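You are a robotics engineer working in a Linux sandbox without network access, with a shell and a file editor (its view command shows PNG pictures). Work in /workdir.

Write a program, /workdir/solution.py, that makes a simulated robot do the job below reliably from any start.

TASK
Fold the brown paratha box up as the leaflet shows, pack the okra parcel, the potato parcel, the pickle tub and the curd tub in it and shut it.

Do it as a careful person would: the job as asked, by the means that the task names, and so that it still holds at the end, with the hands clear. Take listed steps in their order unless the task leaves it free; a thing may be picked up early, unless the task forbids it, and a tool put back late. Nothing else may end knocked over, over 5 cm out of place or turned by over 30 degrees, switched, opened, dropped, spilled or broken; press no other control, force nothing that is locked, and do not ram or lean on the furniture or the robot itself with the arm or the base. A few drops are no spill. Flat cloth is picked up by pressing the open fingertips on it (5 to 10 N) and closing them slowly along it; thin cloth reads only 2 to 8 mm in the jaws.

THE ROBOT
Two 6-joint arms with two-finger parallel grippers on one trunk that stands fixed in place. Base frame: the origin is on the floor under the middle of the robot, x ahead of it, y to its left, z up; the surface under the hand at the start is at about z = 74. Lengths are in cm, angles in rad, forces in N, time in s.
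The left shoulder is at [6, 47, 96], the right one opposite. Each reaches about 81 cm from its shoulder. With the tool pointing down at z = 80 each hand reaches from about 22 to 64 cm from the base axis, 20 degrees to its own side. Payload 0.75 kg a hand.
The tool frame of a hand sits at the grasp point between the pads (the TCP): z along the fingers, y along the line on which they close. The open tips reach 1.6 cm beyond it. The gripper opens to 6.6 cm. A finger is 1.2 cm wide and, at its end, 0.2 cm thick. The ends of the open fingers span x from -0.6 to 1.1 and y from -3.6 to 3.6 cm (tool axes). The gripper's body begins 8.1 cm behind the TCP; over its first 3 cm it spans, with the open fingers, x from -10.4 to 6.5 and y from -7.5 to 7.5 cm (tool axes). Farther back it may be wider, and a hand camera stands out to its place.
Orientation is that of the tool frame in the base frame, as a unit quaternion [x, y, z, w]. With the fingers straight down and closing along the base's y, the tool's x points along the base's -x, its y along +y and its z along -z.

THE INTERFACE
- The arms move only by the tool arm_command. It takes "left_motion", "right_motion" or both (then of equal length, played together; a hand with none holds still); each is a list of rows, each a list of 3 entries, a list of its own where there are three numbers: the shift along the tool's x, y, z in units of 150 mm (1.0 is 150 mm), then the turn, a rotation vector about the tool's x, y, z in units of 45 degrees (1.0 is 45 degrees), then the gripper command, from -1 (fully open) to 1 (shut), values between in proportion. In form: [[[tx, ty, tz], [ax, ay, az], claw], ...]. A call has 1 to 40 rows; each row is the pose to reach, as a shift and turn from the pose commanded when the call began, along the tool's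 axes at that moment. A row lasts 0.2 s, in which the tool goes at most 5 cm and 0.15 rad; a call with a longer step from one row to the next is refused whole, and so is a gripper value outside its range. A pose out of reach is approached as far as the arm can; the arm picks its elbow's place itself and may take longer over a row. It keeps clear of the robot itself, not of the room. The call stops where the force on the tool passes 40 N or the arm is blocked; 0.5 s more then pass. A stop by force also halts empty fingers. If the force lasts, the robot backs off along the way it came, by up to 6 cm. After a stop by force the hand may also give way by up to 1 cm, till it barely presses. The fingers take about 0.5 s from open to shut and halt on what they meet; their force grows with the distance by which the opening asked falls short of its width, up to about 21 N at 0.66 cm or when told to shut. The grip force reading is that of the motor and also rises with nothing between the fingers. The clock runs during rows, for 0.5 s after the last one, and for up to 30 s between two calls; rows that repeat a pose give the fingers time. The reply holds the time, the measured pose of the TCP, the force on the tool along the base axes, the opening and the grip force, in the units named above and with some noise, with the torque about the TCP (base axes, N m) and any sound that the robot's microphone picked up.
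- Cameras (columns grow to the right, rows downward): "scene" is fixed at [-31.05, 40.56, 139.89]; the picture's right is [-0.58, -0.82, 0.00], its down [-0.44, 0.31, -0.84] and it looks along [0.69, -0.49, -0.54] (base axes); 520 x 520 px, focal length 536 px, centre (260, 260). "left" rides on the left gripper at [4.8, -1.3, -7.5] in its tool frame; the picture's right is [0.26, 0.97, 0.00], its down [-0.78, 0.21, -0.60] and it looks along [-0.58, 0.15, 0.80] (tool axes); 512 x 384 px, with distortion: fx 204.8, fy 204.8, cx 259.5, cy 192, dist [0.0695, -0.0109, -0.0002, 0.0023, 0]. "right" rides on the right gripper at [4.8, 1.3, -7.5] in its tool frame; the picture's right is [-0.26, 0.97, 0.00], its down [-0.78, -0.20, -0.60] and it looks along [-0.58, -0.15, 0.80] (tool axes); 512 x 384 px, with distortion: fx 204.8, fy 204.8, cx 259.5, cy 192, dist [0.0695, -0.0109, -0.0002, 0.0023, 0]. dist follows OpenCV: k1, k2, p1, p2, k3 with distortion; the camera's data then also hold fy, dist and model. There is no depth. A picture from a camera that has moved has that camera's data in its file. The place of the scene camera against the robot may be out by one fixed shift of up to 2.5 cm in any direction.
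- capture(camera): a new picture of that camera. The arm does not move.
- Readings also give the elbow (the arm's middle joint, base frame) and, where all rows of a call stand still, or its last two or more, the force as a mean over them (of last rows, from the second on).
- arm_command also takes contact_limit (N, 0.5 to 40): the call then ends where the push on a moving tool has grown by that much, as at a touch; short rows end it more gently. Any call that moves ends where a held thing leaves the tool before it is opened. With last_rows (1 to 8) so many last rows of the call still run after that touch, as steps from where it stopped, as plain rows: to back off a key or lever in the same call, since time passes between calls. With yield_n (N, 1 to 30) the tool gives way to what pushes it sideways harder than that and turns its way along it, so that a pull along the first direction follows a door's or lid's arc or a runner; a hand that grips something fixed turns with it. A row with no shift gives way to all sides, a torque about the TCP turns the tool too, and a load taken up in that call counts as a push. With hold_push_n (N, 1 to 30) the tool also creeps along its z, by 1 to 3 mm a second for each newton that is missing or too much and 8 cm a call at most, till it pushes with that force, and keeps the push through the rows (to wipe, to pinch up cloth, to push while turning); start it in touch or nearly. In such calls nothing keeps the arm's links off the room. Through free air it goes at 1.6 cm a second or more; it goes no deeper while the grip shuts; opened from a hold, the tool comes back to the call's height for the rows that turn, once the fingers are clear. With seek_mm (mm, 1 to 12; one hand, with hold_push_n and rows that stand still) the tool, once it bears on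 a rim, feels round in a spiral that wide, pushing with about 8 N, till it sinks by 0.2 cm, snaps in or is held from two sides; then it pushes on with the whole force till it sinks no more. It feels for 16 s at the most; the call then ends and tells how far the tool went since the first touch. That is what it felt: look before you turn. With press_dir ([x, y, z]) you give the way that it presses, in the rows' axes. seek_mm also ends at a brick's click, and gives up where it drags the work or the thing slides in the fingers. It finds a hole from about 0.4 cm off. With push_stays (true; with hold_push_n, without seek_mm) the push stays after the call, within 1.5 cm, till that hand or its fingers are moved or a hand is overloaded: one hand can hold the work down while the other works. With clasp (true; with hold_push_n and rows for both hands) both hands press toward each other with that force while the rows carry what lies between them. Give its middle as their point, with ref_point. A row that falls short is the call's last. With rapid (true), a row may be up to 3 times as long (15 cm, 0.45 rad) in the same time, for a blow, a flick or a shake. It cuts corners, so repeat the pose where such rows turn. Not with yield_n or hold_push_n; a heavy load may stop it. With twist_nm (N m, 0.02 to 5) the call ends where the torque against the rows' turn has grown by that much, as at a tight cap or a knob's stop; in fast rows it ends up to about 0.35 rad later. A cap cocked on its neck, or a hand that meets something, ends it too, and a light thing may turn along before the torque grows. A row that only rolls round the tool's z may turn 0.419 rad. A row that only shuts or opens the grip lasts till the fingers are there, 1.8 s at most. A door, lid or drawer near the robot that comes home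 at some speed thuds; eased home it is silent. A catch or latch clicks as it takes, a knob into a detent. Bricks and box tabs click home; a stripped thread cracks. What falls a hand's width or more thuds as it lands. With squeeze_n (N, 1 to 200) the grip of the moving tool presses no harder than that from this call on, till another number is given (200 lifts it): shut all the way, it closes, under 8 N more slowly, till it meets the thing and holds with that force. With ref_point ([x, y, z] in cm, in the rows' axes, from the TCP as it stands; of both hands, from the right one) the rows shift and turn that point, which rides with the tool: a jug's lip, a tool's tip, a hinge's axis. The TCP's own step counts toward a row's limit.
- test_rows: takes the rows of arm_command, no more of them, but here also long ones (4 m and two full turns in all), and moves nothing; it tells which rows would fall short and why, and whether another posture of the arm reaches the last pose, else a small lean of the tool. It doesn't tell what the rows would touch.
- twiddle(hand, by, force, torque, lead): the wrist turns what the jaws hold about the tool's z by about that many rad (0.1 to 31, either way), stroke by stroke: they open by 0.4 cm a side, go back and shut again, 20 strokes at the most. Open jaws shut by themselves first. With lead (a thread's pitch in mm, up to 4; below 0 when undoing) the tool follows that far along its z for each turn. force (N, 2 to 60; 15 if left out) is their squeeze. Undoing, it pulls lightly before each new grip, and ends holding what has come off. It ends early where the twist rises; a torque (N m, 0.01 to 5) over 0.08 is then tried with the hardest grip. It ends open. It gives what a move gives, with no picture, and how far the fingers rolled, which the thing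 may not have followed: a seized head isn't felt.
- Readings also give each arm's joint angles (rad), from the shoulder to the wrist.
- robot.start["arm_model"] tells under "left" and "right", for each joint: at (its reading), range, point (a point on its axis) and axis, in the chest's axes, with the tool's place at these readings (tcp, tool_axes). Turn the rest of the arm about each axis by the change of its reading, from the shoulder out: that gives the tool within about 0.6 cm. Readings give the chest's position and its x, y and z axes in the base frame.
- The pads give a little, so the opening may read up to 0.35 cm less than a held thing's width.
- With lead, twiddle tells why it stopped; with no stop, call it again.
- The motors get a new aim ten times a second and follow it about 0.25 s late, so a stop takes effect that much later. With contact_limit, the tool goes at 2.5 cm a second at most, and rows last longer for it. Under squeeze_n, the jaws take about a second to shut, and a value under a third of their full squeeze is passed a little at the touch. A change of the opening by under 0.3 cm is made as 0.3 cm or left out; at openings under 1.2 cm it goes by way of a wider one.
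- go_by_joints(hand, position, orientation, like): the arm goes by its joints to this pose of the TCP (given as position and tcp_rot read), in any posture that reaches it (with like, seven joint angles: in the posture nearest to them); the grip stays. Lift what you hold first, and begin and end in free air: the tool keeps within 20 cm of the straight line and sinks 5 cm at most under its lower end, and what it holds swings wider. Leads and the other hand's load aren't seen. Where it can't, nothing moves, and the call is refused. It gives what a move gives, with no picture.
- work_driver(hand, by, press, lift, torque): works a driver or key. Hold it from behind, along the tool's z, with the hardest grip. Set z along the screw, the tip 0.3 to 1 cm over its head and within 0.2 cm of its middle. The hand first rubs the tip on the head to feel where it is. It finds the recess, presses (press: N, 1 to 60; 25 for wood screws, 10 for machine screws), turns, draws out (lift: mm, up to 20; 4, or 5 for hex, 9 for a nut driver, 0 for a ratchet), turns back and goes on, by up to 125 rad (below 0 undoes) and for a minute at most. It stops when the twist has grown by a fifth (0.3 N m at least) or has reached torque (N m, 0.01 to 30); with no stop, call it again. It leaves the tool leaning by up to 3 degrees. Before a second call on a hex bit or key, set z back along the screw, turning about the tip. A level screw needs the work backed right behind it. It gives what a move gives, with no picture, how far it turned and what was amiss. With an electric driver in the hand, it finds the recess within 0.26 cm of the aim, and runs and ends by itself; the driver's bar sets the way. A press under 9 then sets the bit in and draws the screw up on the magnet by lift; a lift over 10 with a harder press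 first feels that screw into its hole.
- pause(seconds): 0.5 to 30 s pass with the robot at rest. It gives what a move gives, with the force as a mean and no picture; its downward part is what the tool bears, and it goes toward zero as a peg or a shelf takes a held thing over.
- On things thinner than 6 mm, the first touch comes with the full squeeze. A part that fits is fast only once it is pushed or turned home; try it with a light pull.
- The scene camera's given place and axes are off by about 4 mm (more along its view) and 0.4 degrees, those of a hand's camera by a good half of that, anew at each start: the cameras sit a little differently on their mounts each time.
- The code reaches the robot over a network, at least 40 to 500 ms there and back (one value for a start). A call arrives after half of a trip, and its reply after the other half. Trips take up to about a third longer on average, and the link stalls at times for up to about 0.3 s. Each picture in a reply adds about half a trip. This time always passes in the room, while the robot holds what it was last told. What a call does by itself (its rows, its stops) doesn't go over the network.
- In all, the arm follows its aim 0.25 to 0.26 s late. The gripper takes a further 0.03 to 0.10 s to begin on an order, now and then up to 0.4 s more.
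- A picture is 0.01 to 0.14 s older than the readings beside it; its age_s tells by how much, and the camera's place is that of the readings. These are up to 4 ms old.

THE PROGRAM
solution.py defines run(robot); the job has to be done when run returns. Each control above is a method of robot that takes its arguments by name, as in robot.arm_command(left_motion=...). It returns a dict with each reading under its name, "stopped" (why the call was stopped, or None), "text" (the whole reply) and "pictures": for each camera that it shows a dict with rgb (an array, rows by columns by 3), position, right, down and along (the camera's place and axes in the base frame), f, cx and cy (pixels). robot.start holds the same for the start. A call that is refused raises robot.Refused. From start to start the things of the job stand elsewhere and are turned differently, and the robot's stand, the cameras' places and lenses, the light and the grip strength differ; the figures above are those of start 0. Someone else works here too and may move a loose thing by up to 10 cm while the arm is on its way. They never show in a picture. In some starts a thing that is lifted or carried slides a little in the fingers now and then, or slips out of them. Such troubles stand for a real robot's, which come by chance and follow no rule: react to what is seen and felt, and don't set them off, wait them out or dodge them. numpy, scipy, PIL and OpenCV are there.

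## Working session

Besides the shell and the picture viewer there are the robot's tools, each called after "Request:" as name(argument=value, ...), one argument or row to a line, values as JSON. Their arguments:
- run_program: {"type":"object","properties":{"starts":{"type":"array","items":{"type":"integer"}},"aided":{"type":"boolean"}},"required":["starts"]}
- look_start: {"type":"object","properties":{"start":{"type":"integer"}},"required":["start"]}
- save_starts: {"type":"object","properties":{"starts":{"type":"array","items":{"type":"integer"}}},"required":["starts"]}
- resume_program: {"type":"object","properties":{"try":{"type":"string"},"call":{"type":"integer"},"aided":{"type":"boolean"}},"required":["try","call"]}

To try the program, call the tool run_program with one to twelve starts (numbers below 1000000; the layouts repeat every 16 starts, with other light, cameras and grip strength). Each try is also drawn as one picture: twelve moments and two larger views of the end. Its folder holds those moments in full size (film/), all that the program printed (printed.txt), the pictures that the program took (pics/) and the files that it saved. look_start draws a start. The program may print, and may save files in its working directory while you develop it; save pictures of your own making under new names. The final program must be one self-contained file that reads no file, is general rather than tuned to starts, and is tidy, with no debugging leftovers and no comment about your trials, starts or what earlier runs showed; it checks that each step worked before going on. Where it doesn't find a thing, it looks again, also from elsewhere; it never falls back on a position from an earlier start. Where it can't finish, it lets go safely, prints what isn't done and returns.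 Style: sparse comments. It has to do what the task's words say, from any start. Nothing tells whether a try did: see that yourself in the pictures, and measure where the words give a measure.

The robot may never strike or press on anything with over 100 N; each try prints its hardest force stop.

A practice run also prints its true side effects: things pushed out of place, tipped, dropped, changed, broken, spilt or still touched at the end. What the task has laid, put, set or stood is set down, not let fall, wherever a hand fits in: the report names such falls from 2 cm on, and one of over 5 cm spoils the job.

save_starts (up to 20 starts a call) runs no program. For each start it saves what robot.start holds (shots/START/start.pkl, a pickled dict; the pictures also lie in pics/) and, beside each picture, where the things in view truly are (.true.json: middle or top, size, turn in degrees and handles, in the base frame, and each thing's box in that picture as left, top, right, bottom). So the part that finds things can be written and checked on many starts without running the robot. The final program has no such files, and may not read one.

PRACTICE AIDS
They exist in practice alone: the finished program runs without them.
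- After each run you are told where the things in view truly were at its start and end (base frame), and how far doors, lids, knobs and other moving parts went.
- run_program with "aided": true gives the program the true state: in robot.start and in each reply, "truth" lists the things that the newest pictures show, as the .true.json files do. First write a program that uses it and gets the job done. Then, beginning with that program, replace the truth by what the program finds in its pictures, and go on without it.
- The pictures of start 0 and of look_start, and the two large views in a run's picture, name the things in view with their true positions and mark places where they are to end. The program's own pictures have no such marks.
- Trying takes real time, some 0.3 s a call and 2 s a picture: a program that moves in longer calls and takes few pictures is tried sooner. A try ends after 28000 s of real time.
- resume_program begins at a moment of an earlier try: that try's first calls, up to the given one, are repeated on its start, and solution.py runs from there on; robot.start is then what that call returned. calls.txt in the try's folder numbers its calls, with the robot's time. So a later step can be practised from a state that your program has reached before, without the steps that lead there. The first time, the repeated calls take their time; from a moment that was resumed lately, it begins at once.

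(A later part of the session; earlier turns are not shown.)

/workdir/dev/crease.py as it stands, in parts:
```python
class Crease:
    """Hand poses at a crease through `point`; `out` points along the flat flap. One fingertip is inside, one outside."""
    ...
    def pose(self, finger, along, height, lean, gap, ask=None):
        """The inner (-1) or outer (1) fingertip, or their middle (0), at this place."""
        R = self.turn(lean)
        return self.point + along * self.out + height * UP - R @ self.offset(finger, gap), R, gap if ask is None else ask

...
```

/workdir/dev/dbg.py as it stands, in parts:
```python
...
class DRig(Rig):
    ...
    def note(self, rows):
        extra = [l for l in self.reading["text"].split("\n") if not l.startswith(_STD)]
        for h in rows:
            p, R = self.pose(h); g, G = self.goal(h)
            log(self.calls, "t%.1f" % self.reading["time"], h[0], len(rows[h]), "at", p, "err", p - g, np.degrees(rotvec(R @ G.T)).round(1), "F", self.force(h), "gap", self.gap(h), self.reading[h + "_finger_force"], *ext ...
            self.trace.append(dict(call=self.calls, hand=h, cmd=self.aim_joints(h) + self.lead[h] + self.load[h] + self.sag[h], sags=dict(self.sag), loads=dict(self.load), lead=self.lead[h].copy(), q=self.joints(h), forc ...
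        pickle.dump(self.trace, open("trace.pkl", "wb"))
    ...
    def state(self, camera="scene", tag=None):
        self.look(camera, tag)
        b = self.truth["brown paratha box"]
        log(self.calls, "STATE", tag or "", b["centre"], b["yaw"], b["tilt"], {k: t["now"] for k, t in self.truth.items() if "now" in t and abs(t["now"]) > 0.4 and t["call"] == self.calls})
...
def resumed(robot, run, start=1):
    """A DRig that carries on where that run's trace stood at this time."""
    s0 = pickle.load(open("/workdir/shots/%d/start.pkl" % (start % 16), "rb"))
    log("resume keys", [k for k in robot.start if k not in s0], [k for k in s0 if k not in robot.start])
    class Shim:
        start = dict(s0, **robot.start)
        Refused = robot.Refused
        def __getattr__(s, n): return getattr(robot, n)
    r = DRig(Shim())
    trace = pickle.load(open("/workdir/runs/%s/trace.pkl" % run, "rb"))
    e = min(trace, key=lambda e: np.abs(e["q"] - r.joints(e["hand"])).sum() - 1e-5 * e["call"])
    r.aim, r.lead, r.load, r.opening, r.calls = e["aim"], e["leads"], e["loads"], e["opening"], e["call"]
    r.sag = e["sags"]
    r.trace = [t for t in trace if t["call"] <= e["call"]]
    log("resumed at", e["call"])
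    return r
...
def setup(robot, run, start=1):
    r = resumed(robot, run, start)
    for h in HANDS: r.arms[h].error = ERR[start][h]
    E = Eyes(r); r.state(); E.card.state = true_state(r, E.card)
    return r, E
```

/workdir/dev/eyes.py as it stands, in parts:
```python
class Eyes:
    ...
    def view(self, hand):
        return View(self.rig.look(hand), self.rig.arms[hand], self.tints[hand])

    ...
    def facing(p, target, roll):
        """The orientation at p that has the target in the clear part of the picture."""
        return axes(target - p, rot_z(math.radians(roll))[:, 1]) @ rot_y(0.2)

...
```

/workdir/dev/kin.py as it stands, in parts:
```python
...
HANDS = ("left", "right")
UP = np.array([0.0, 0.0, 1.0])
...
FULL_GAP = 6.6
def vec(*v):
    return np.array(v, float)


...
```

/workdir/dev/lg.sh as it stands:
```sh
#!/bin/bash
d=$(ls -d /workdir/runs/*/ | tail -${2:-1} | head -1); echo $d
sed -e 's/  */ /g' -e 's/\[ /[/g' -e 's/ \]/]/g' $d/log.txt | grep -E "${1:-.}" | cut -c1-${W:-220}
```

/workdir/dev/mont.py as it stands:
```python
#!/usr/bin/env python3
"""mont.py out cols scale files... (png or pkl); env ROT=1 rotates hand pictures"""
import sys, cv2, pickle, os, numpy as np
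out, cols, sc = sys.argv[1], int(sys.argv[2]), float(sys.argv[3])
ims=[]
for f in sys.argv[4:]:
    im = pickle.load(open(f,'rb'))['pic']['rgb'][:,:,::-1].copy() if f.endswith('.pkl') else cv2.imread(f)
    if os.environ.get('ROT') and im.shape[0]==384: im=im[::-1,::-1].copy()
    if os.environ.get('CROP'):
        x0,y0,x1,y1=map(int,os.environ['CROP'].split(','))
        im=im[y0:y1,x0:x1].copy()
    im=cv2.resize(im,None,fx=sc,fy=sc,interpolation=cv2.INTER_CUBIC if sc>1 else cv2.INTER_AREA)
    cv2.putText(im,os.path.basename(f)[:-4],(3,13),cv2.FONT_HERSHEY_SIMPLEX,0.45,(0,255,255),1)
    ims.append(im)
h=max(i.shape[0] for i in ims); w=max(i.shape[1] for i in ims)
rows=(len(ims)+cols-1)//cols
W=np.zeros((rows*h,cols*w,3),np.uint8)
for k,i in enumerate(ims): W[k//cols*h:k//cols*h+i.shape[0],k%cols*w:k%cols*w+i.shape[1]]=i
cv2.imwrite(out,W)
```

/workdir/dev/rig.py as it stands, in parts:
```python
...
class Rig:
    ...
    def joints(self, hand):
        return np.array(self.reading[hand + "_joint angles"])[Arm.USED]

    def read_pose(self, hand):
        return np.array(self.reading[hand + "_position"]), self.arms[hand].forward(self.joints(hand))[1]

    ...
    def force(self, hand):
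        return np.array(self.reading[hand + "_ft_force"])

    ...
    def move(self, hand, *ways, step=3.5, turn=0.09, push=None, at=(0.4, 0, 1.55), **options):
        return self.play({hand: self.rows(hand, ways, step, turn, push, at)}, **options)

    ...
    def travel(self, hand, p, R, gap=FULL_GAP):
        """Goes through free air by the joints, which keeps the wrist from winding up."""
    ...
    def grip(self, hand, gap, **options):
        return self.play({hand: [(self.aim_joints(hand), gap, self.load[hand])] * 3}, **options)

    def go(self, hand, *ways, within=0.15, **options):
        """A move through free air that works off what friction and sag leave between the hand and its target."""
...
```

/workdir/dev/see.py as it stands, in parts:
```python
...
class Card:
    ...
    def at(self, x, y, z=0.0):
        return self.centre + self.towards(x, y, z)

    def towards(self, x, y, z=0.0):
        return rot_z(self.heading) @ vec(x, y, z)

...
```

View /workdir/v/m.png

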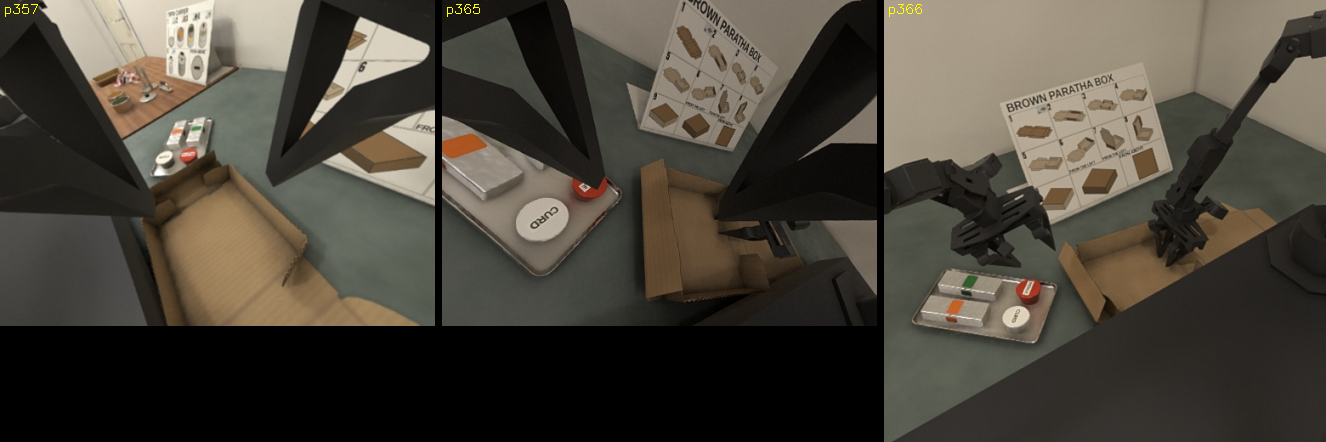

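```bash
cd /workdir/dev; cat > e23.py <<'EOF'
def between(k, outer, inner, less=0.0):
    d = np.subtract(outer, inner)
    gap = np.linalg.norm(d)
    return k.pose(1, *outer, math.degrees(math.atan2(d[1], d[0])), gap, max(0.01, gap - less))
def run(robot):
    r, E = setup(robot, "042_start1"); card = E.card; h = "left"
    Crease.note = front_note
    p, R = r.pose("left"); E.view("left")
    k = Crease(r, h, card.at(-1.5, 9.95), card.towards(0, 1), -1, skew=-25); k.local = vec(-1.5, 9.95, 0)
    def under(angle, clear=0.0):
        a = math.radians(angle)
        off = 0.1 + clear + 1.1 * max(0, math.tan(math.radians(55) - a))
        return 4.6 * vec(math.cos(a), math.sin(a)) + off * vec(math.sin(a), -math.cos(a)) + (0, 0.1)
    a0 = card["front wall"]
    first = under(a0, 0.7)
    r.travel(h, *k.pose(1, *(first + 7 * vec(0.57, 0.82)), -35, FULL_GAP))
    r.go(h, k.pose(1, *first, -35, FULL_GAP), step=2, squeeze_n=200); k.note()
    for angles in np.linspace(a0, 91, 9).reshape(3, 3):
        r.move(h, *[k.pose(1, *under(a), -35, FULL_GAP) for a in angles], step=0.5, push=-4 * k.out); k.note()
    r.move(h, k.pose(1, *under(91), -35, 4.5), step=0.5, push=-4 * k.out); r.move(h, *[k.pose(1, *under(91), -35, 4.5)] * 2, push=-4 * k.out); k.note()
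    for group in np.arange(-10, 91, 5).reshape(-1, 3):
        ways = []
        for angle in group:
            a = math.radians(angle); s = np.clip(angle / 60, 0, 1)
            inner = vec(-0.45 * s, 5.75 - 0.45 * s) - 4 * vec(math.cos(a), math.sin(a)) + 0.1 * vec(-math.sin(a), math.cos(a))
            lean = math.radians(np.interp(angle, (-10, 40, 70, 90), (30, 22, 10, 4)))
            outer = vec(0.05, inner[1] - (0.05 - inner[0]) * math.tan(lean))
            ways.append(between(k, outer, inner, 0.4))
        r.move(h, *ways, step=0.5, push=-3 * k.out * (1 - s) - 5 * UP); k.note()
    r.grip(h, 0); k.note()
    r.grip(h, 3); k.note()
    r.move(h, k.pose(0, -0.2, 8, -10, 3)); k.note()
    p = vec(28, 3, 95)
    r.travel(h, p, E.facing(p, card.at(0, 8), -20)); r.state("left")
EOF
./mk.sh kin.py rig.py see.py eyes.py crease.py fold.py dbg.py e23.py
```

```text
(no output)
```

Request:
resume_program(
  try="042_start1",
  call=375,
  aided=true,
)

```text
start 1: the program ran to its end; ended at 581 s after 24 calls; force stops 0; side effects: order box is still touched; order box right side is still touched; picture: runs/043_start1/film.png
truly, at the start (base frame, cm): brown paratha box middle [32.5, -30.1, 74.1], turned -174.0 degrees; okra parcel middle [46.1, 9.1, 75.6], turned 133.0 degrees; brown paratha box inside top [32.5, -30.2, 74.2], turned -174.0 degrees; potato parcel middle [41.4, 14.1, 75.6], turned 135.0 degrees; pickle tub middle [37.4, 0.5, 75.8], turned 134.0 degrees; curd tub middle [32.4, 5.7, 75.8], turned 134.0 degrees; brown paratha box left side middle [44.7, -28.9, 74.1], turned to 0.0 degrees (shut 90.0, open 0.0); brown paratha box front wall middle [31.2, -17.6, 74.1], turned to -0.0 degrees (shut 90.0, open 0.0); brown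 paratha box left front ear middle [43.3, -16.3, 74.1], turned to -0.0 degrees (shut 90.0, open 0.0); brown paratha box wall top middle [30.9, -14.8, 74.1], turned to -0.0 degrees (shut 90.0, open 0.0); brown paratha box inner wall middle [30.6, -12.0, 74.1], turned to -0.0 degrees (shut 90.0, open 0.0); brown paratha box back wall middle [33.8, -42.6, 74.1], turned to -0.0 degrees (shut 90.0, open 0.0); brown paratha box right side middle [20.4, -31.4, 74.1], turned to 0.0 degrees (shut 90.0, open 0.0); brown paratha box left back ear middle [45.9, -41.3, 74.1], turned to 0.0 degrees (shut 90.0, open 0.0); order tray middle [40.3, 8.3, 74.6], turned 134.0 degrees; leaflet middle [65.2, -33.4, 87.3], turned -88.0 degrees
truly, at the end (base frame, cm): brown paratha box middle [29.0, -20.8, 74.1], turned 171.0 degrees; okra parcel middle [46.2, 9.6, 75.6], turned 132.0 degrees; brown paratha box inside top [29.0, -20.9, 74.2], turned 171.0 degrees; potato parcel middle [41.5, 14.5, 75.6], turned 134.0 degrees; pickle tub middle [37.4, 1.0, 75.8], turned 134.0 degrees; curd tub middle [32.5, 6.1, 75.8], turned 133.0 degrees; brown paratha box back wall middle [27.0, -33.2, 74.1], turned to 0.2 degrees (shut 90.0, open 0.0); brown paratha box left back ear middle [34.6, -32.2, 77.0], turned to 75.4 degrees (shut 90.0, open 0.0); brown paratha box right back ear middle [20.3, -29.8, 76.9], turned to 78.0 degrees (shut 90.0, open 0.0); brown paratha box left side middle [38.9, -22.3, 76.7], turned to 81.7 degrees (shut 90.0, open 0.0); brown paratha box right side middle [19.3, -19.2, 76.7], turned to 84.2 degrees (shut 90.0, open 0.0); brown paratha box lid middle [25.1, -45.2, 74.1], turned to -0.1 degrees (shut 90.0, open 0.0); brown paratha box left front ear middle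 [37.9, -11.3, 77.0], turned to 69.0 degrees (shut 90.0, open 0.0); brown paratha box inner wall middle [31.4, -5.3, 78.3], turned to 68.2 degrees (shut 90.0, open 0.0); brown paratha box left lid wing middle [36.3, -47.4, 74.1], turned to 0.3 degrees (shut 90.0, open 0.0); brown paratha box right front ear middle [23.7, -9.3, 76.9], turned to 75.3 degrees (shut 90.0, open 0.0)
truly, parts that move: brown paratha box left side turns from 90 (shut) to 0 (open) degrees: 0 at the start, 0 to 90.4 on the way, 81.7 at the end; brown paratha box front wall turns from 90 (shut) to 0 (open) degrees: -0 at the start, -0 to 46.9 on the way, 16.5 at the end; brown paratha box left front ear turns from 90 (shut) to 0 (open) degrees: -0 at the start, -0 to 87.9 on the way, 69 at the end; brown paratha box wall top turns from 90 (shut) to 0 (open) degrees: -0 at the start, -2.9 to -0 on the way, -1.4 at the end; brown paratha box inner wall turns from 90 (shut) to 0 (open) degrees: -0 at the start, -0 to 71.4 on the way, 68.2 at the end; brown paratha box back wall turns from 90 (shut) to 0 (open) degrees: -0 at the start, -0.1 to 0.2 on the way, 0.2 at the end; brown paratha box right side turns from 90 (shut) to 0 (open) degrees: 0 at the start, 0 to 84.5 on the way, 84.2 at the end; brown paratha box left back ear turns from 90 (shut) to 0 (open) degrees: 0 at the start, 0 to 75.4 on the way, 75.4 at the end
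```

```bash
cd /workdir; W=230 dev/lg.sh '^T|SEE|STATE|stopp|reach'; d=$(ls -d runs/*/ | tail -1); ROT=1 python3 dev/mont.py v/m.png 3 1.3 $(ls $d/p*.pkl | tail -1); tail -1 $d/calls.txt
```

```text
/workdir/runs/043_start1/
364 STATE [29.0, -20.8, 74.1] 171.0 0 {'left back ear': 75.4, 'right back ear': 78.0, 'left side': 81.7, 'right side': 84.3, 'inner wall': 71.4, 'left front ear': 78.2, 'front wall': 41.5}
366 t550.1 l 15 at [19.96 -26.96 102.71] err [-10.29 -22.58 17.26] [-17.4 -6.9 -22.5] F [-0.9 2.7 0.6] gap 6.59 0.0 left hand out of reach, approached as far as the arm can: row 11 (row 11: the arm is stretched; short by 2.8 cm an
T 370 [-1.22 5.84] [4.19 2.09] L-35 g 6.59 0.1 a,t,b [4, -2, 50] ears [69, 75, 82, 84] [0 0 -2] off 0.0 171.0 
T 371 [-3.46 7.72] [1.92 3.92] L-36 g 6.59 0.1 a,t,b [14, -2, 64] ears [69, 75, 82, 84] [0 2 -3] off 0.0 171.0 
T 372 [-4.88 9.07] [0.49 5.25] L-36 g 6.59 0.0 a,t,b [16, -2, 68] ears [69, 75, 82, 84] [-1 5 2] off 0.0 171.0 
T 373 [-6.33 9.34] [-0.96 5.53] L-36 g 6.59 0.0 a,t,b [16, -2, 68] ears [69, 75, 82, 84] [-1 6 1] off 0.0 171.0 
T 375 [-4.44 7.49] [-0.84 4.92] L-36 g 4.42 0.0 a,t,b [16, -2, 68] ears [69, 75, 82, 84] [2 -6 -3] off 0.0 171.0 
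T 376 [-4.09 5.24] [-0.42 3.35] L-28 g 4.13 0.0 a,t,b [16, -2, 68] ears [69, 75, 82, 84] [-2 7 1] off 0.0 171.0 
T 377 [-3.98 4.06] [-0.24 2.3] L-26 g 4.13 0.1 a,t,b [16, -2, 68] ears [69, 75, 82, 84] [-1 6 2] off 0.0 171.0 
T 378 [-3.67 2.93] [-0.12 1.46] L-23 g 3.84 0.0 a,t,b [16, -2, 68] ears [69, 75, 82, 84] [-2 7 2] off 0.0 171.0 
T 379 [-2.95 1.84] [0.02 0.83] L-19 g 3.14 0.0 a,t,b [17, -2, 68] ears [69, 75, 82, 84] [-2 7 1] off 0.0 171.0 
T 380 [-2.02 1.05] [0.16 0.56] L-13 g 2.24 0.1 a,t,b [17, -2, 68] ears [69, 77, 82, 84] [-1 7 2] off 0.0 171.0 
T 381 [-1.15 0.7] [0.18 0.53] L-8 g 1.34 0.0 a,t,b [17, -2, 68] ears [69, 80, 82, 84] [-2 8 1] off 0.0 171.0 
T 382 [-0.2 0.65] [0.15 0.64] L-3 g 0.35 0.1 a,t,b [17, -2, 68] ears [69, 83, 82, 84] [-2 9 2] off 0.0 171.0 
T 383 [0.01 0.61] [0.01 0.61] L-3 g 0.0 25.8 a,t,b [17, -2, 68] ears [69, 86, 82, 84] [-2 10 2] off 0.0 171.0 
T 384 [-1.61 0.68] [1.39 0.54] L-3 g 3.01 0.0 a,t,b [17, -2, 68] ears [69, 75, 82, 84] [0 1 2] off 0.0 171.0 
T 385 [-1.81 7.93] [1.16 7.41] L-10 g 3.01 0.0 a,t,b [16, -1, 68] ears [69, 75, 82, 84] [2 -9 -1] off 0.0 171.0 
387 STATE [29.0, -20.8, 74.1] 171.0 0 {'left back ear': 75.4, 'right back ear': 78.0, 'left side': 81.7, 'right side': 84.2, 'inner wall': 68.2, 'left front ear': 69.0, 'right front ear': 75.3}
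399 580.4 s capture
```

View /workdir/v/m.png

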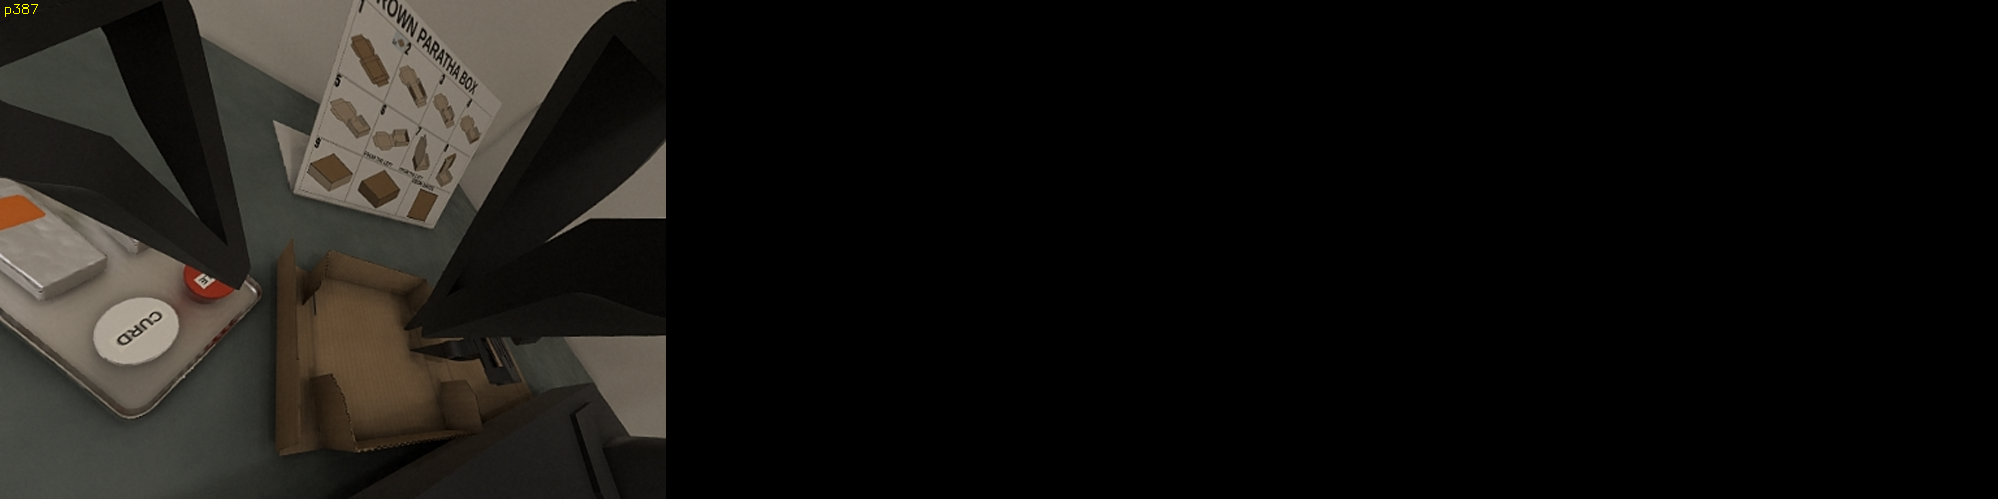

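```bash
cd /workdir/dev; python3 - <<'EOF'
s=open('dbg.py').read()
s=s.replace('''np.abs(e["q"] - r.joints(e["hand"])).sum() - 1e-5 * e["call"])''','''np.abs(e["q"] - r.joints(e["hand"])).sum() - 1e-5 * e["call"] + sum(np.linalg.norm(e["aim"][h][0] - r.read_pose(h)[0]) > 4 for h in HANDS))''')
open('dbg.py','w').write(s)
EOF
sed -i 's/^rows=(len(ims)+cols-1)/cols=min(cols,len(ims)); rows=(len(ims)+cols-1)/' mont.py
./mk.sh kin.py rig.py see.py eyes.py crease.py fold.py dbg.py e23.py
```

```text
(no output)
```

Request:
resume_program(
  try="042_start1",
  call=375,
  aided=true,
)

```text
start 1: the program ran to its end; ended at 581 s after 21 calls; force stops 1, the hardest at 40 N; side effects: order box is still touched; picture: runs/044_start1/film.png
truly, at the start (base frame, cm): brown paratha box middle [32.5, -30.1, 74.1], turned -174.0 degrees; okra parcel middle [46.1, 9.1, 75.6], turned 133.0 degrees; brown paratha box inside top [32.5, -30.2, 74.2], turned -174.0 degrees; potato parcel middle [41.4, 14.1, 75.6], turned 135.0 degrees; pickle tub middle [37.4, 0.5, 75.8], turned 134.0 degrees; curd tub middle [32.4, 5.7, 75.8], turned 134.0 degrees; brown paratha box left side middle [44.7, -28.9, 74.1], turned to 0.0 degrees (shut 90.0, open 0.0); brown paratha box front wall middle [31.2, -17.6, 74.1], turned to -0.0 degrees (shut 90.0, open 0.0); brown paratha box left front ear middle [43.3, -16.3, 74.1], turned to -0.0 degrees (shut 90.0, open 0.0); brown paratha box wall top middle [30.9, -14.8, 74.1], turned to -0.0 degrees (shut 90.0, open 0.0); brown paratha box inner wall middle [30.6, -12.0, 74.1], turned to -0.0 degrees (shut 90.0, open 0.0); brown paratha box back wall middle [33.8, -42.6, 74.1], turned to -0.0 degrees (shut 90.0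, open 0.0); brown paratha box right side middle [20.4, -31.4, 74.1], turned to 0.0 degrees (shut 90.0, open 0.0); brown paratha box left back ear middle [45.9, -41.3, 74.1], turned to 0.0 degrees (shut 90.0, open 0.0); order tray middle [40.3, 8.3, 74.6], turned 134.0 degrees; leaflet middle [65.2, -33.4, 87.3], turned -88.0 degrees
truly, at the end (base frame, cm): brown paratha box middle [29.3, -21.2, 74.1], turned 170.0 degrees; okra parcel middle [46.1, 9.2, 75.6], turned 133.0 degrees; brown paratha box inside top [29.2, -21.3, 74.2], turned 170.0 degrees; potato parcel middle [41.5, 14.2, 75.6], turned 135.0 degrees; pickle tub middle [37.4, 0.6, 75.8], turned 134.0 degrees; curd tub middle [32.4, 5.8, 75.8], turned 134.0 degrees; brown paratha box back wall middle [27.2, -33.6, 74.1], turned to 0.0 degrees (shut 90.0, open 0.0); brown paratha box left back ear middle [34.7, -32.7, 77.0], turned to 75.2 degrees (shut 90.0, open 0.0); brown paratha box right back ear middle [20.4, -30.2, 77.0], turned to 78.0 degrees (shut 90.0, open 0.0); brown paratha box left side middle [39.1, -22.9, 76.7], turned to 82.1 degrees (shut 90.0, open 0.0); brown paratha box right side middle [19.5, -19.6, 76.7], turned to 82.7 degrees (shut 90.0, open 0.0); brown paratha box lid middle [25.1, -45.7, 74.1], turned to -0.0 degrees (shut 90.0, open 0.0); brown paratha box front wall middle [31.2, -9.8, 76.2], turned to 51.9 degrees (shut 90.0, open 0.0); brown paratha box inner wall middle [31.2, -9.9, 80.2], turned to 87.1 degrees (shut 90.0, open 0.0); brown paratha box right front ear middle [24.0, -10.1, 77.0], turned to 82.3 degrees (shut 90.0, open 0.0); brown paratha box left lid wing middle [36.3, -47.9, 74.1], turned to 0.3 degrees (shut 90.0, open 0.0)
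truly, parts that move: brown paratha box left side turns from 90 (shut) to 0 (open) degrees: 0 at the start, 0 to 84.5 on the way, 82.1 at the end; brown paratha box front wall turns from 90 (shut) to 0 (open) degrees: -0 at the start, -0 to 96.1 on the way, 51.9 at the end; brown paratha box left front ear turns from 90 (shut) to 0 (open) degrees: -0 at the start, -0 to 116.8 on the way, 81.9 at the end; brown paratha box wall top turns from 90 (shut) to 0 (open) degrees: -0 at the start, -4.3 to 11 on the way, 1.6 at the end; brown paratha box inner wall turns from 90 (shut) to 0 (open) degrees: -0 at the start, -0 to 96.7 on the way, 87.1 at the end; brown paratha box back wall turns from 90 (shut) to 0 (open) degrees: -0 at the start, -0 to 0.2 on the way, 0 at the end; brown paratha box right side turns from 90 (shut) to 0 (open) degrees: 0 at the start, 0 to 84.5 on the way, 82.7 at the end; brown paratha box left back ear turns from 90 (shut) to 0 (open) degrees: 0 at the start, 0 to 75.4 on the way, 75.2 at the end
```

```bash
cd /workdir; W=230 dev/lg.sh '^T|SEE|STATE|stopp|reach'; d=$(ls -d runs/*/ | tail -1); ROT=1 python3 dev/mont.py v/m.png 3 1.3 $(ls $d/p*.pkl | tail -1); tail -1 $d/calls.txt
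```

```text
/workdir/runs/044_start1/
365 STATE [29.0, -20.8, 74.1] 171.0 0 {'left back ear': 75.4, 'right back ear': 78.0, 'left side': 81.7, 'right side': 84.3, 'inner wall': 71.4, 'left front ear': 78.2, 'front wall': 41.5}
T 368 [-1.31 6.15] [4.08 2.36] L-35 g 6.59 0.0 a,t,b [42, 0, 71] ears [78, 81, 82, 84] [1 4 3] off 0.0 171.0 
T 369 [-3.08 7.57] [2.31 3.77] L-36 g 6.59 0.1 a,t,b [61, 0, 71] ears [82, 85, 78, 84] [-1 6 1] off 0.0 171.0 
T 370 [-4.38 8.34] [1.03 4.57] L-35 g 6.59 0.0 a,t,b [79, 0, 71] ears [86, 88, 77, 84] [-2 7 1] off 0.0 171.0 
T 371 [-5.65 8.4] [-0.22 4.68] L-35 g 6.59 0.1 a,t,b [93, 0, 71] ears [105, 122, 78, 84] [-3 10 4] off 0.0 171.0 
T 373 [-4.05 6.94] [-0.36 4.4] L-35 g 4.48 0.7 a,t,b [96, 0, 71] ears [113, 138, 75, 84] [2 -5 -3] off 0.0 171.0 
T 374 [-4.04 6.04] [-0.31 4.07] L-28 g 4.22 1.1 a,t,b [95, 5, 72] ears [112, 133, 78, 84] [-3 14 13] off 0.0 171.0 
T 375 [-4.1 5.82] [-0.3 4.] L-26 g 4.22 0.8 a,t,b [95, 11, 68] ears [114, 133, 79, 84] [-7 21 21] off 0.1 171.0 
376 t563.1 l 3 at [28.95 -12.41 80.56] err [-0.11 -0.53 2.14] [-1.1 -0.8 -0.4] F [-0.5 5.7 8.1] gap 4.77 3.1 stopped in row 3 (left hand): the force on the tool passed its limit at 40 N (the readings are from after the stop); the 
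T 376 [-4.5 5.92] [-0.16 3.94] L-25 g 4.77 3.1 a,t,b [94, 3, 80] ears [110, 120, 80, 84] [0 6 8] off 0.1 171.0 stopped in row 3 (left hand): the force on the tool passed its limit at 40 N (the readings are from after the stop); th
T 377 [-3.81 5.54] [-0.31 4.11] L-23 g 3.78 30.6 a,t,b [94, 0, 85] ears [115, 123, 80, 82] [-6 19 26] off 0.3 170.0 
T 378 [-3.78 5.43] [-0.35 4.39] L-17 g 3.58 32.5 a,t,b [94, -2, 90] ears [116, 120, 81, 82] [-4 17 28] off 0.3 170.0 
T 379 [-3.72 5.38] [-0.34 4.63] L-13 g 3.46 33.6 a,t,b [94, -4, 92] ears [116, 118, 82, 82] [-3 10 25] off 0.3 170.0 
T 380 [-2.95 5.37] [-0.31 4.98] L-8 g 2.66 33.5 a,t,b [94, -4, 94] ears [116, 117, 82, 82] [-3 9 26] off 0.3 170.0 
T 381 [-2.65 5.27] [-0.3 4.96] L-8 g 2.37 32.9 a,t,b [93, -4, 97] ears [116, 117, 84, 84] [-4 10 30] off 0.3 170.0 
T 382 [-2.96 5.24] [-0.01 4.86] L-8 g 2.98 0.1 a,t,b [93, 7, 87] ears [117, 117, 84, 84] [-4 11 25] off 0.3 170.0 
T 383 [-1.06 7.34] [1.84 6.86] L-10 g 2.94 0.0 a,t,b [54, 2, 90] ears [83, 83, 83, 83] [2 -10 -1] off 0.3 170.0 
385 STATE [29.3, -21.2, 74.1] 170.0 0 {'left back ear': 75.2, 'right back ear': 78.0, 'left side': 82.1, 'right side': 82.7, 'inner wall': 87.1, 'left front ear': 81.9, 'front wall': 51.9, 'right front ear': 82.3}
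396 580.8 s capture
```

View /workdir/v/m.png

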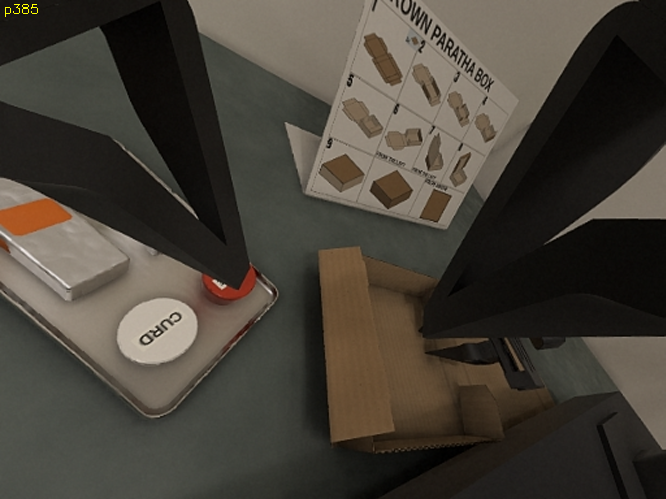

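```bash
cd /workdir/dev; cat > e23.py <<'EOF'
def between(k, outer, inner, less=0.0):
    d = np.subtract(outer, inner)
    gap = np.linalg.norm(d)
    return k.pose(1, *outer, math.degrees(math.atan2(d[1], d[0])), gap, max(0.01, gap - less))
def run(robot):
    r, E = setup(robot, "042_start1"); card = E.card; h = "left"
    Crease.note = front_note
    k = Crease(r, h, card.at(-1.5, 9.95), card.towards(0, 1), -1, skew=-25); k.local = vec(-1.5, 9.95, 0)
    def under(angle, clear=0.0):
        a = math.radians(angle)
        off = 0.1 + clear + 1.1 * max(0, math.tan(math.radians(55) - a))
        return 4.6 * vec(math.cos(a), math.sin(a)) + off * vec(math.sin(a), -math.cos(a)) + (0, 0.1)
    trim = np.zeros(3)
    def follow(ways, **o):
        nonlocal trim
        ok = r.move(h, *[(p + trim, R, g) for p, R, g in ways], step=0.5, **o)
        trim = trim + 0.6 * np.clip((ways[-1][0] - r.pose(h)[0]) @ k.out, -0.4, 0.4) * k.out
        k.note()
        return ok
    a0 = card["front wall"]
    first = under(a0, 0.7)
    r.travel(h, *k.pose(1, *(first + 7 * vec(0.57, 0.82)), -35, FULL_GAP))
    r.go(h, k.pose(1, *first, -35, FULL_GAP), step=2, squeeze_n=200); k.note()
    for angles in (np.linspace(a0, 70, 4), (75, 80), (83,), (85,), (86,)):
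        follow([k.pose(1, *under(a), -35, FULL_GAP) for a in angles])
    follow([k.pose(1, *under(86), -35, 4.5)] * 2)
    for group in ([-15], [-10], [-5], [0], [5], [10, 15], [20, 25], [30, 35, 40], [45, 50, 55], [60, 65, 70], [75, 80, 85], [90]):
        ways = []
        for angle in group:
            a = math.radians(angle); s = np.clip(angle / 60, 0, 1)
            inner = vec(0.3 - 0.75 * s, 5.75 - 0.45 * s) - 4 * vec(math.cos(a), math.sin(a)) + 0.1 * vec(-math.sin(a), math.cos(a))
            lean = math.radians(np.interp(angle, (-15, 40, 70, 90), (33, 22, 10, 4)))
            along = 0.4 - 0.3 * s
            ways.append(between(k, vec(along, inner[1] - (along - inner[0]) * math.tan(lean)), inner, 0.2))
        if not follow(ways, push=-3 * UP) or r.force(h)[2] > 24:
            r.state("left")
            return
    r.grip(h, 0); k.note()
    r.grip(h, 3); k.note()
    r.move(h, k.pose(0, -0.2, 8, -10, 3)); k.note()
    p = vec(28, 3, 95)
    r.travel(h, p, E.facing(p, card.at(0, 8), -20)); r.state("left")
EOF
./mk.sh kin.py rig.py see.py eyes.py crease.py fold.py dbg.py e23.py
```

```text
(no output)
```

Request:
resume_program(
  try="042_start1",
  call=375,
  aided=true,
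)

```text
start 1: the program ran to its end; ended at 569 s after 19 calls; force stops 0; side effects: order box is still touched; order box front is still touched; order box inner is still touched; picture: runs/045_start1/film.png
truly, at the start (base frame, cm): brown paratha box middle [32.5, -30.1, 74.1], turned -174.0 degrees; okra parcel middle [46.1, 9.1, 75.6], turned 133.0 degrees; brown paratha box inside top [32.5, -30.2, 74.2], turned -174.0 degrees; potato parcel middle [41.4, 14.1, 75.6], turned 135.0 degrees; pickle tub middle [37.4, 0.5, 75.8], turned 134.0 degrees; curd tub middle [32.4, 5.7, 75.8], turned 134.0 degrees; brown paratha box left side middle [44.7, -28.9, 74.1], turned to 0.0 degrees (shut 90.0, open 0.0); brown paratha box front wall middle [31.2, -17.6, 74.1], turned to -0.0 degrees (shut 90.0, open 0.0); brown paratha box left front ear middle [43.3, -16.3, 74.1], turned to -0.0 degrees (shut 90.0, open 0.0); brown paratha box wall top middle [30.9, -14.8, 74.1], turned to -0.0 degrees (shut 90.0, open 0.0); brown paratha box inner wall middle [30.6, -12.0, 74.1], turned to -0.0 degrees (shut 90.0, open 0.0); brown paratha box back wall middle [33.8, -42.6, 74.1], turned to -0.0 degrees (shut 90.0, open 0.0); brown paratha box right side middle [20.4, -31.4, 74.1], turned to 0.0 degrees (shut 90.0, open 0.0); brown paratha box left back ear middle [45.9, -41.3, 74.1], turned to 0.0 degrees (shut 90.0, open 0.0); order tray middle [40.3, 8.3, 74.6], turned 134.0 degrees; leaflet middle [65.2, -33.4, 87.3], turned -88.0 degrees
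truly, at the end (base frame, cm): brown paratha box middle [29.0, -20.8, 74.1], turned 171.0 degrees; brown paratha box inside top [29.0, -20.9, 74.2], turned 171.0 degrees; pickle tub middle [37.4, 0.6, 75.8], turned 134.0 degrees; curd tub middle [32.4, 5.8, 75.8], turned 134.0 degrees; brown paratha box inner wall middle [30.3, -12.5, 77.6], turned to 127.1 degrees (shut 90.0, open 0.0); brown paratha box front wall middle [30.6, -11.0, 76.7], turned to 90.2 degrees (shut 90.0, open 0.0); brown paratha box wall top middle [30.6, -11.1, 79.5], turned to 21.2 degrees (shut 90.0, open 0.0); brown paratha box back wall middle [27.0, -33.2, 74.1], turned to 0.1 degrees (shut 90.0, open 0.0); brown paratha box left back ear middle [34.3, -32.2, 76.8], turned to 75.2 degrees (shut 90.0, open 0.0); brown paratha box right back ear middle [20.5, -29.9, 76.8], turned to 78.0 degrees (shut 90.0, open 0.0); brown paratha box left side middle [38.6, -22.3, 76.7], turned to 87.0 degrees (shut 90.0, open 0.0); brown paratha box right side middle [19.4, -19.3, 76.7], turned to 87.0 degrees (shut 90.0, open 0.0); brown paratha box lid middle [25.1, -45.3, 74.1], turned to -0.0 degrees (shut 90.0, open 0.0); brown paratha box left lid wing middle [36.3, -47.4, 74.1], turned to 0.3 degrees (shut 90.0, open 0.0); brown paratha box right lid wing middle [13.8, -43.9, 74.1], turned to 1.0 degrees (shut 90.0, open 0.0); order tray middle [40.3, 8.4, 74.6], turned 134.0 degrees
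truly, parts that move: brown paratha box left side turns from 90 (shut) to 0 (open) degrees: 0 at the start, 0 to 87 on the way, 87 at the end; brown paratha box front wall turns from 90 (shut) to 0 (open) degrees: -0 at the start, -0 to 90.5 on the way, 90.2 at the end; brown paratha box left front ear turns from 90 (shut) to 0 (open) degrees: -0 at the start, -0 to 95 on the way, 89.6 at the end; brown paratha box wall top turns from 90 (shut) to 0 (open) degrees: -0 at the start, -0.1 to 22.3 on the way, 21.2 at the end; brown paratha box inner wall turns from 90 (shut) to 0 (open) degrees: -0 at the start, -0 to 127.1 on the way, 127.1 at the end; brown paratha box back wall turns from 90 (shut) to 0 (open) degrees: -0 at the start, -0 to 0.2 on the way, 0.1 at the end; brown paratha box right side turns from 90 (shut) to 0 (open) degrees: 0 at the start, 0 to 87 on the way, 87 at the end; brown paratha box left back ear turns from 90 (shut) to 0 (open) degrees: 0 at the start, 0 to 75.4 on the way, 75.2 at the end
```

```bash
cd /workdir; W=200 dev/lg.sh '^T|SEE|STATE|stopp|reach'; d=$(ls -d runs/*/ | tail -1); ROT=1 python3 dev/mont.py v/m.png 3 1.3 $(ls $d/p*.pkl | tail -1); tail -1 $d/calls.txt
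```

```text
/workdir/runs/045_start1/
365 STATE [29.0, -20.8, 74.1] 171.0 0 {'left back ear': 75.4, 'right back ear': 78.0, 'left side': 81.7, 'right side': 84.3, 'inner wall': 71.4, 'left front ear': 78.2, 'front wall': 41.5}
T 367 [-1.38 6.2] [4.03 2.44] L-35 g 6.59 0.0 a,t,b [42, 0, 71] ears [78, 81, 82, 84] [1 5 3] off 0.0 171.0 
T 368 [-3.46 7.89] [2. 4.2] L-34 g 6.59 0.1 a,t,b [67, 0, 71] ears [84, 86, 78, 84] [-2 6 1] off 0.0 171.0 
T 369 [-4.33 8.07] [1.13 4.38] L-34 g 6.59 0.1 a,t,b [77, 0, 71] ears [86, 88, 77, 84] [-1 8 1] off 0.0 171.0 
T 370 [-4.74 8.17] [0.73 4.48] L-34 g 6.59 0.1 a,t,b [82, 0, 71] ears [88, 88, 77, 84] [-2 7 1] off 0.0 171.0 
T 371 [-4.86 8.19] [0.62 4.52] L-34 g 6.59 0.1 a,t,b [84, 0, 71] ears [88, 89, 77, 84] [-1 8 2] off 0.0 171.0 
T 372 [-4.97 8.19] [0.5 4.53] L-34 g 6.59 0.1 a,t,b [85, 0, 71] ears [89, 89, 77, 84] [-2 8 0] off 0.0 171.0 
T 373 [-3.31 6.62] [0.39 4.09] L-34 g 4.48 0.0 a,t,b [87, 0, 78] ears [90, 89, 79, 84] [1 -6 -2] off 0.0 171.0 
T 374 [-3.26 6.29] [0.54 3.92] L-32 g 4.48 0.2 a,t,b [84, 1, 84] ears [89, 89, 80, 84] [-1 6 4] off 0.0 171.0 
T 375 [-3.48 6.08] [0.38 3.75] L-31 g 4.51 1.5 a,t,b [86, 1, 86] ears [92, 89, 80, 84] [0 7 5] off 0.0 171.0 
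T 376 [-3.65 5.87] [0.25 3.6] L-30 g 4.51 2.0 a,t,b [88, 1, 87] ears [95, 89, 80, 84] [-2 7 5] off 0.0 171.0 
T 377 [-3.52 5.34] [0.39 3.16] L-29 g 4.48 1.4 a,t,b [86, 2, 95] ears [91, 89, 82, 84] [0 4 3] off 0.0 171.0 
T 378 [-3.68 4.99] [0.26 2.86] L-28 g 4.48 0.2 a,t,b [88, 2, 99] ears [93, 89, 84, 84] [-2 5 4] off 0.0 171.0 
T 379 [-3.7 4.06] [0.32 2.1] L-26 g 4.48 0.5 a,t,b [87, 3, 110] ears [89, 89, 85, 85] [-1 6 3] off 0.0 171.0 
T 380 [-3.63 3.23] [0.24 1.53] L-24 g 4.22 0.2 a,t,b [89, 4, 120] ears [90, 90, 86, 86] [-1 6 2] off 0.0 171.0 
T 381 [-3.22 2.54] [0.09 1.26] L-21 g 3.55 2.3 a,t,b [90, 9, 126] ears [90, 90, 86, 86] [-2 9 7] off 0.0 171.0 
382 t568.8 l 3 at [29.22 -11.6 77.01] err [0.18 0.35 -0.41] [1.6 0.1 0.2] F [-0.8 5. 0.3] gap 2.88 0.8 stopped in row 3 (left hand): the held thing left the tool; the commanded pose is now the measure
T 382 [-2.67 1.64] [0.11 0.92] L-14 g 2.88 0.8 a,t,b [90, 22, 126] ears [90, 90, 87, 87] [-1 5 0] off 0.0 171.0 stopped in row 3 (left hand): the held thing left the tool; the commanded pose is now th
383 STATE [29.0, -20.8, 74.1] 171.0 0 {'left back ear': 75.2, 'right back ear': 78.0, 'left side': 87.0, 'right side': 87.0, 'inner wall': 125.7, 'left front ear': 89.6, 'front wall': 90.0, 'wall top'
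394 569.0 s capture
```

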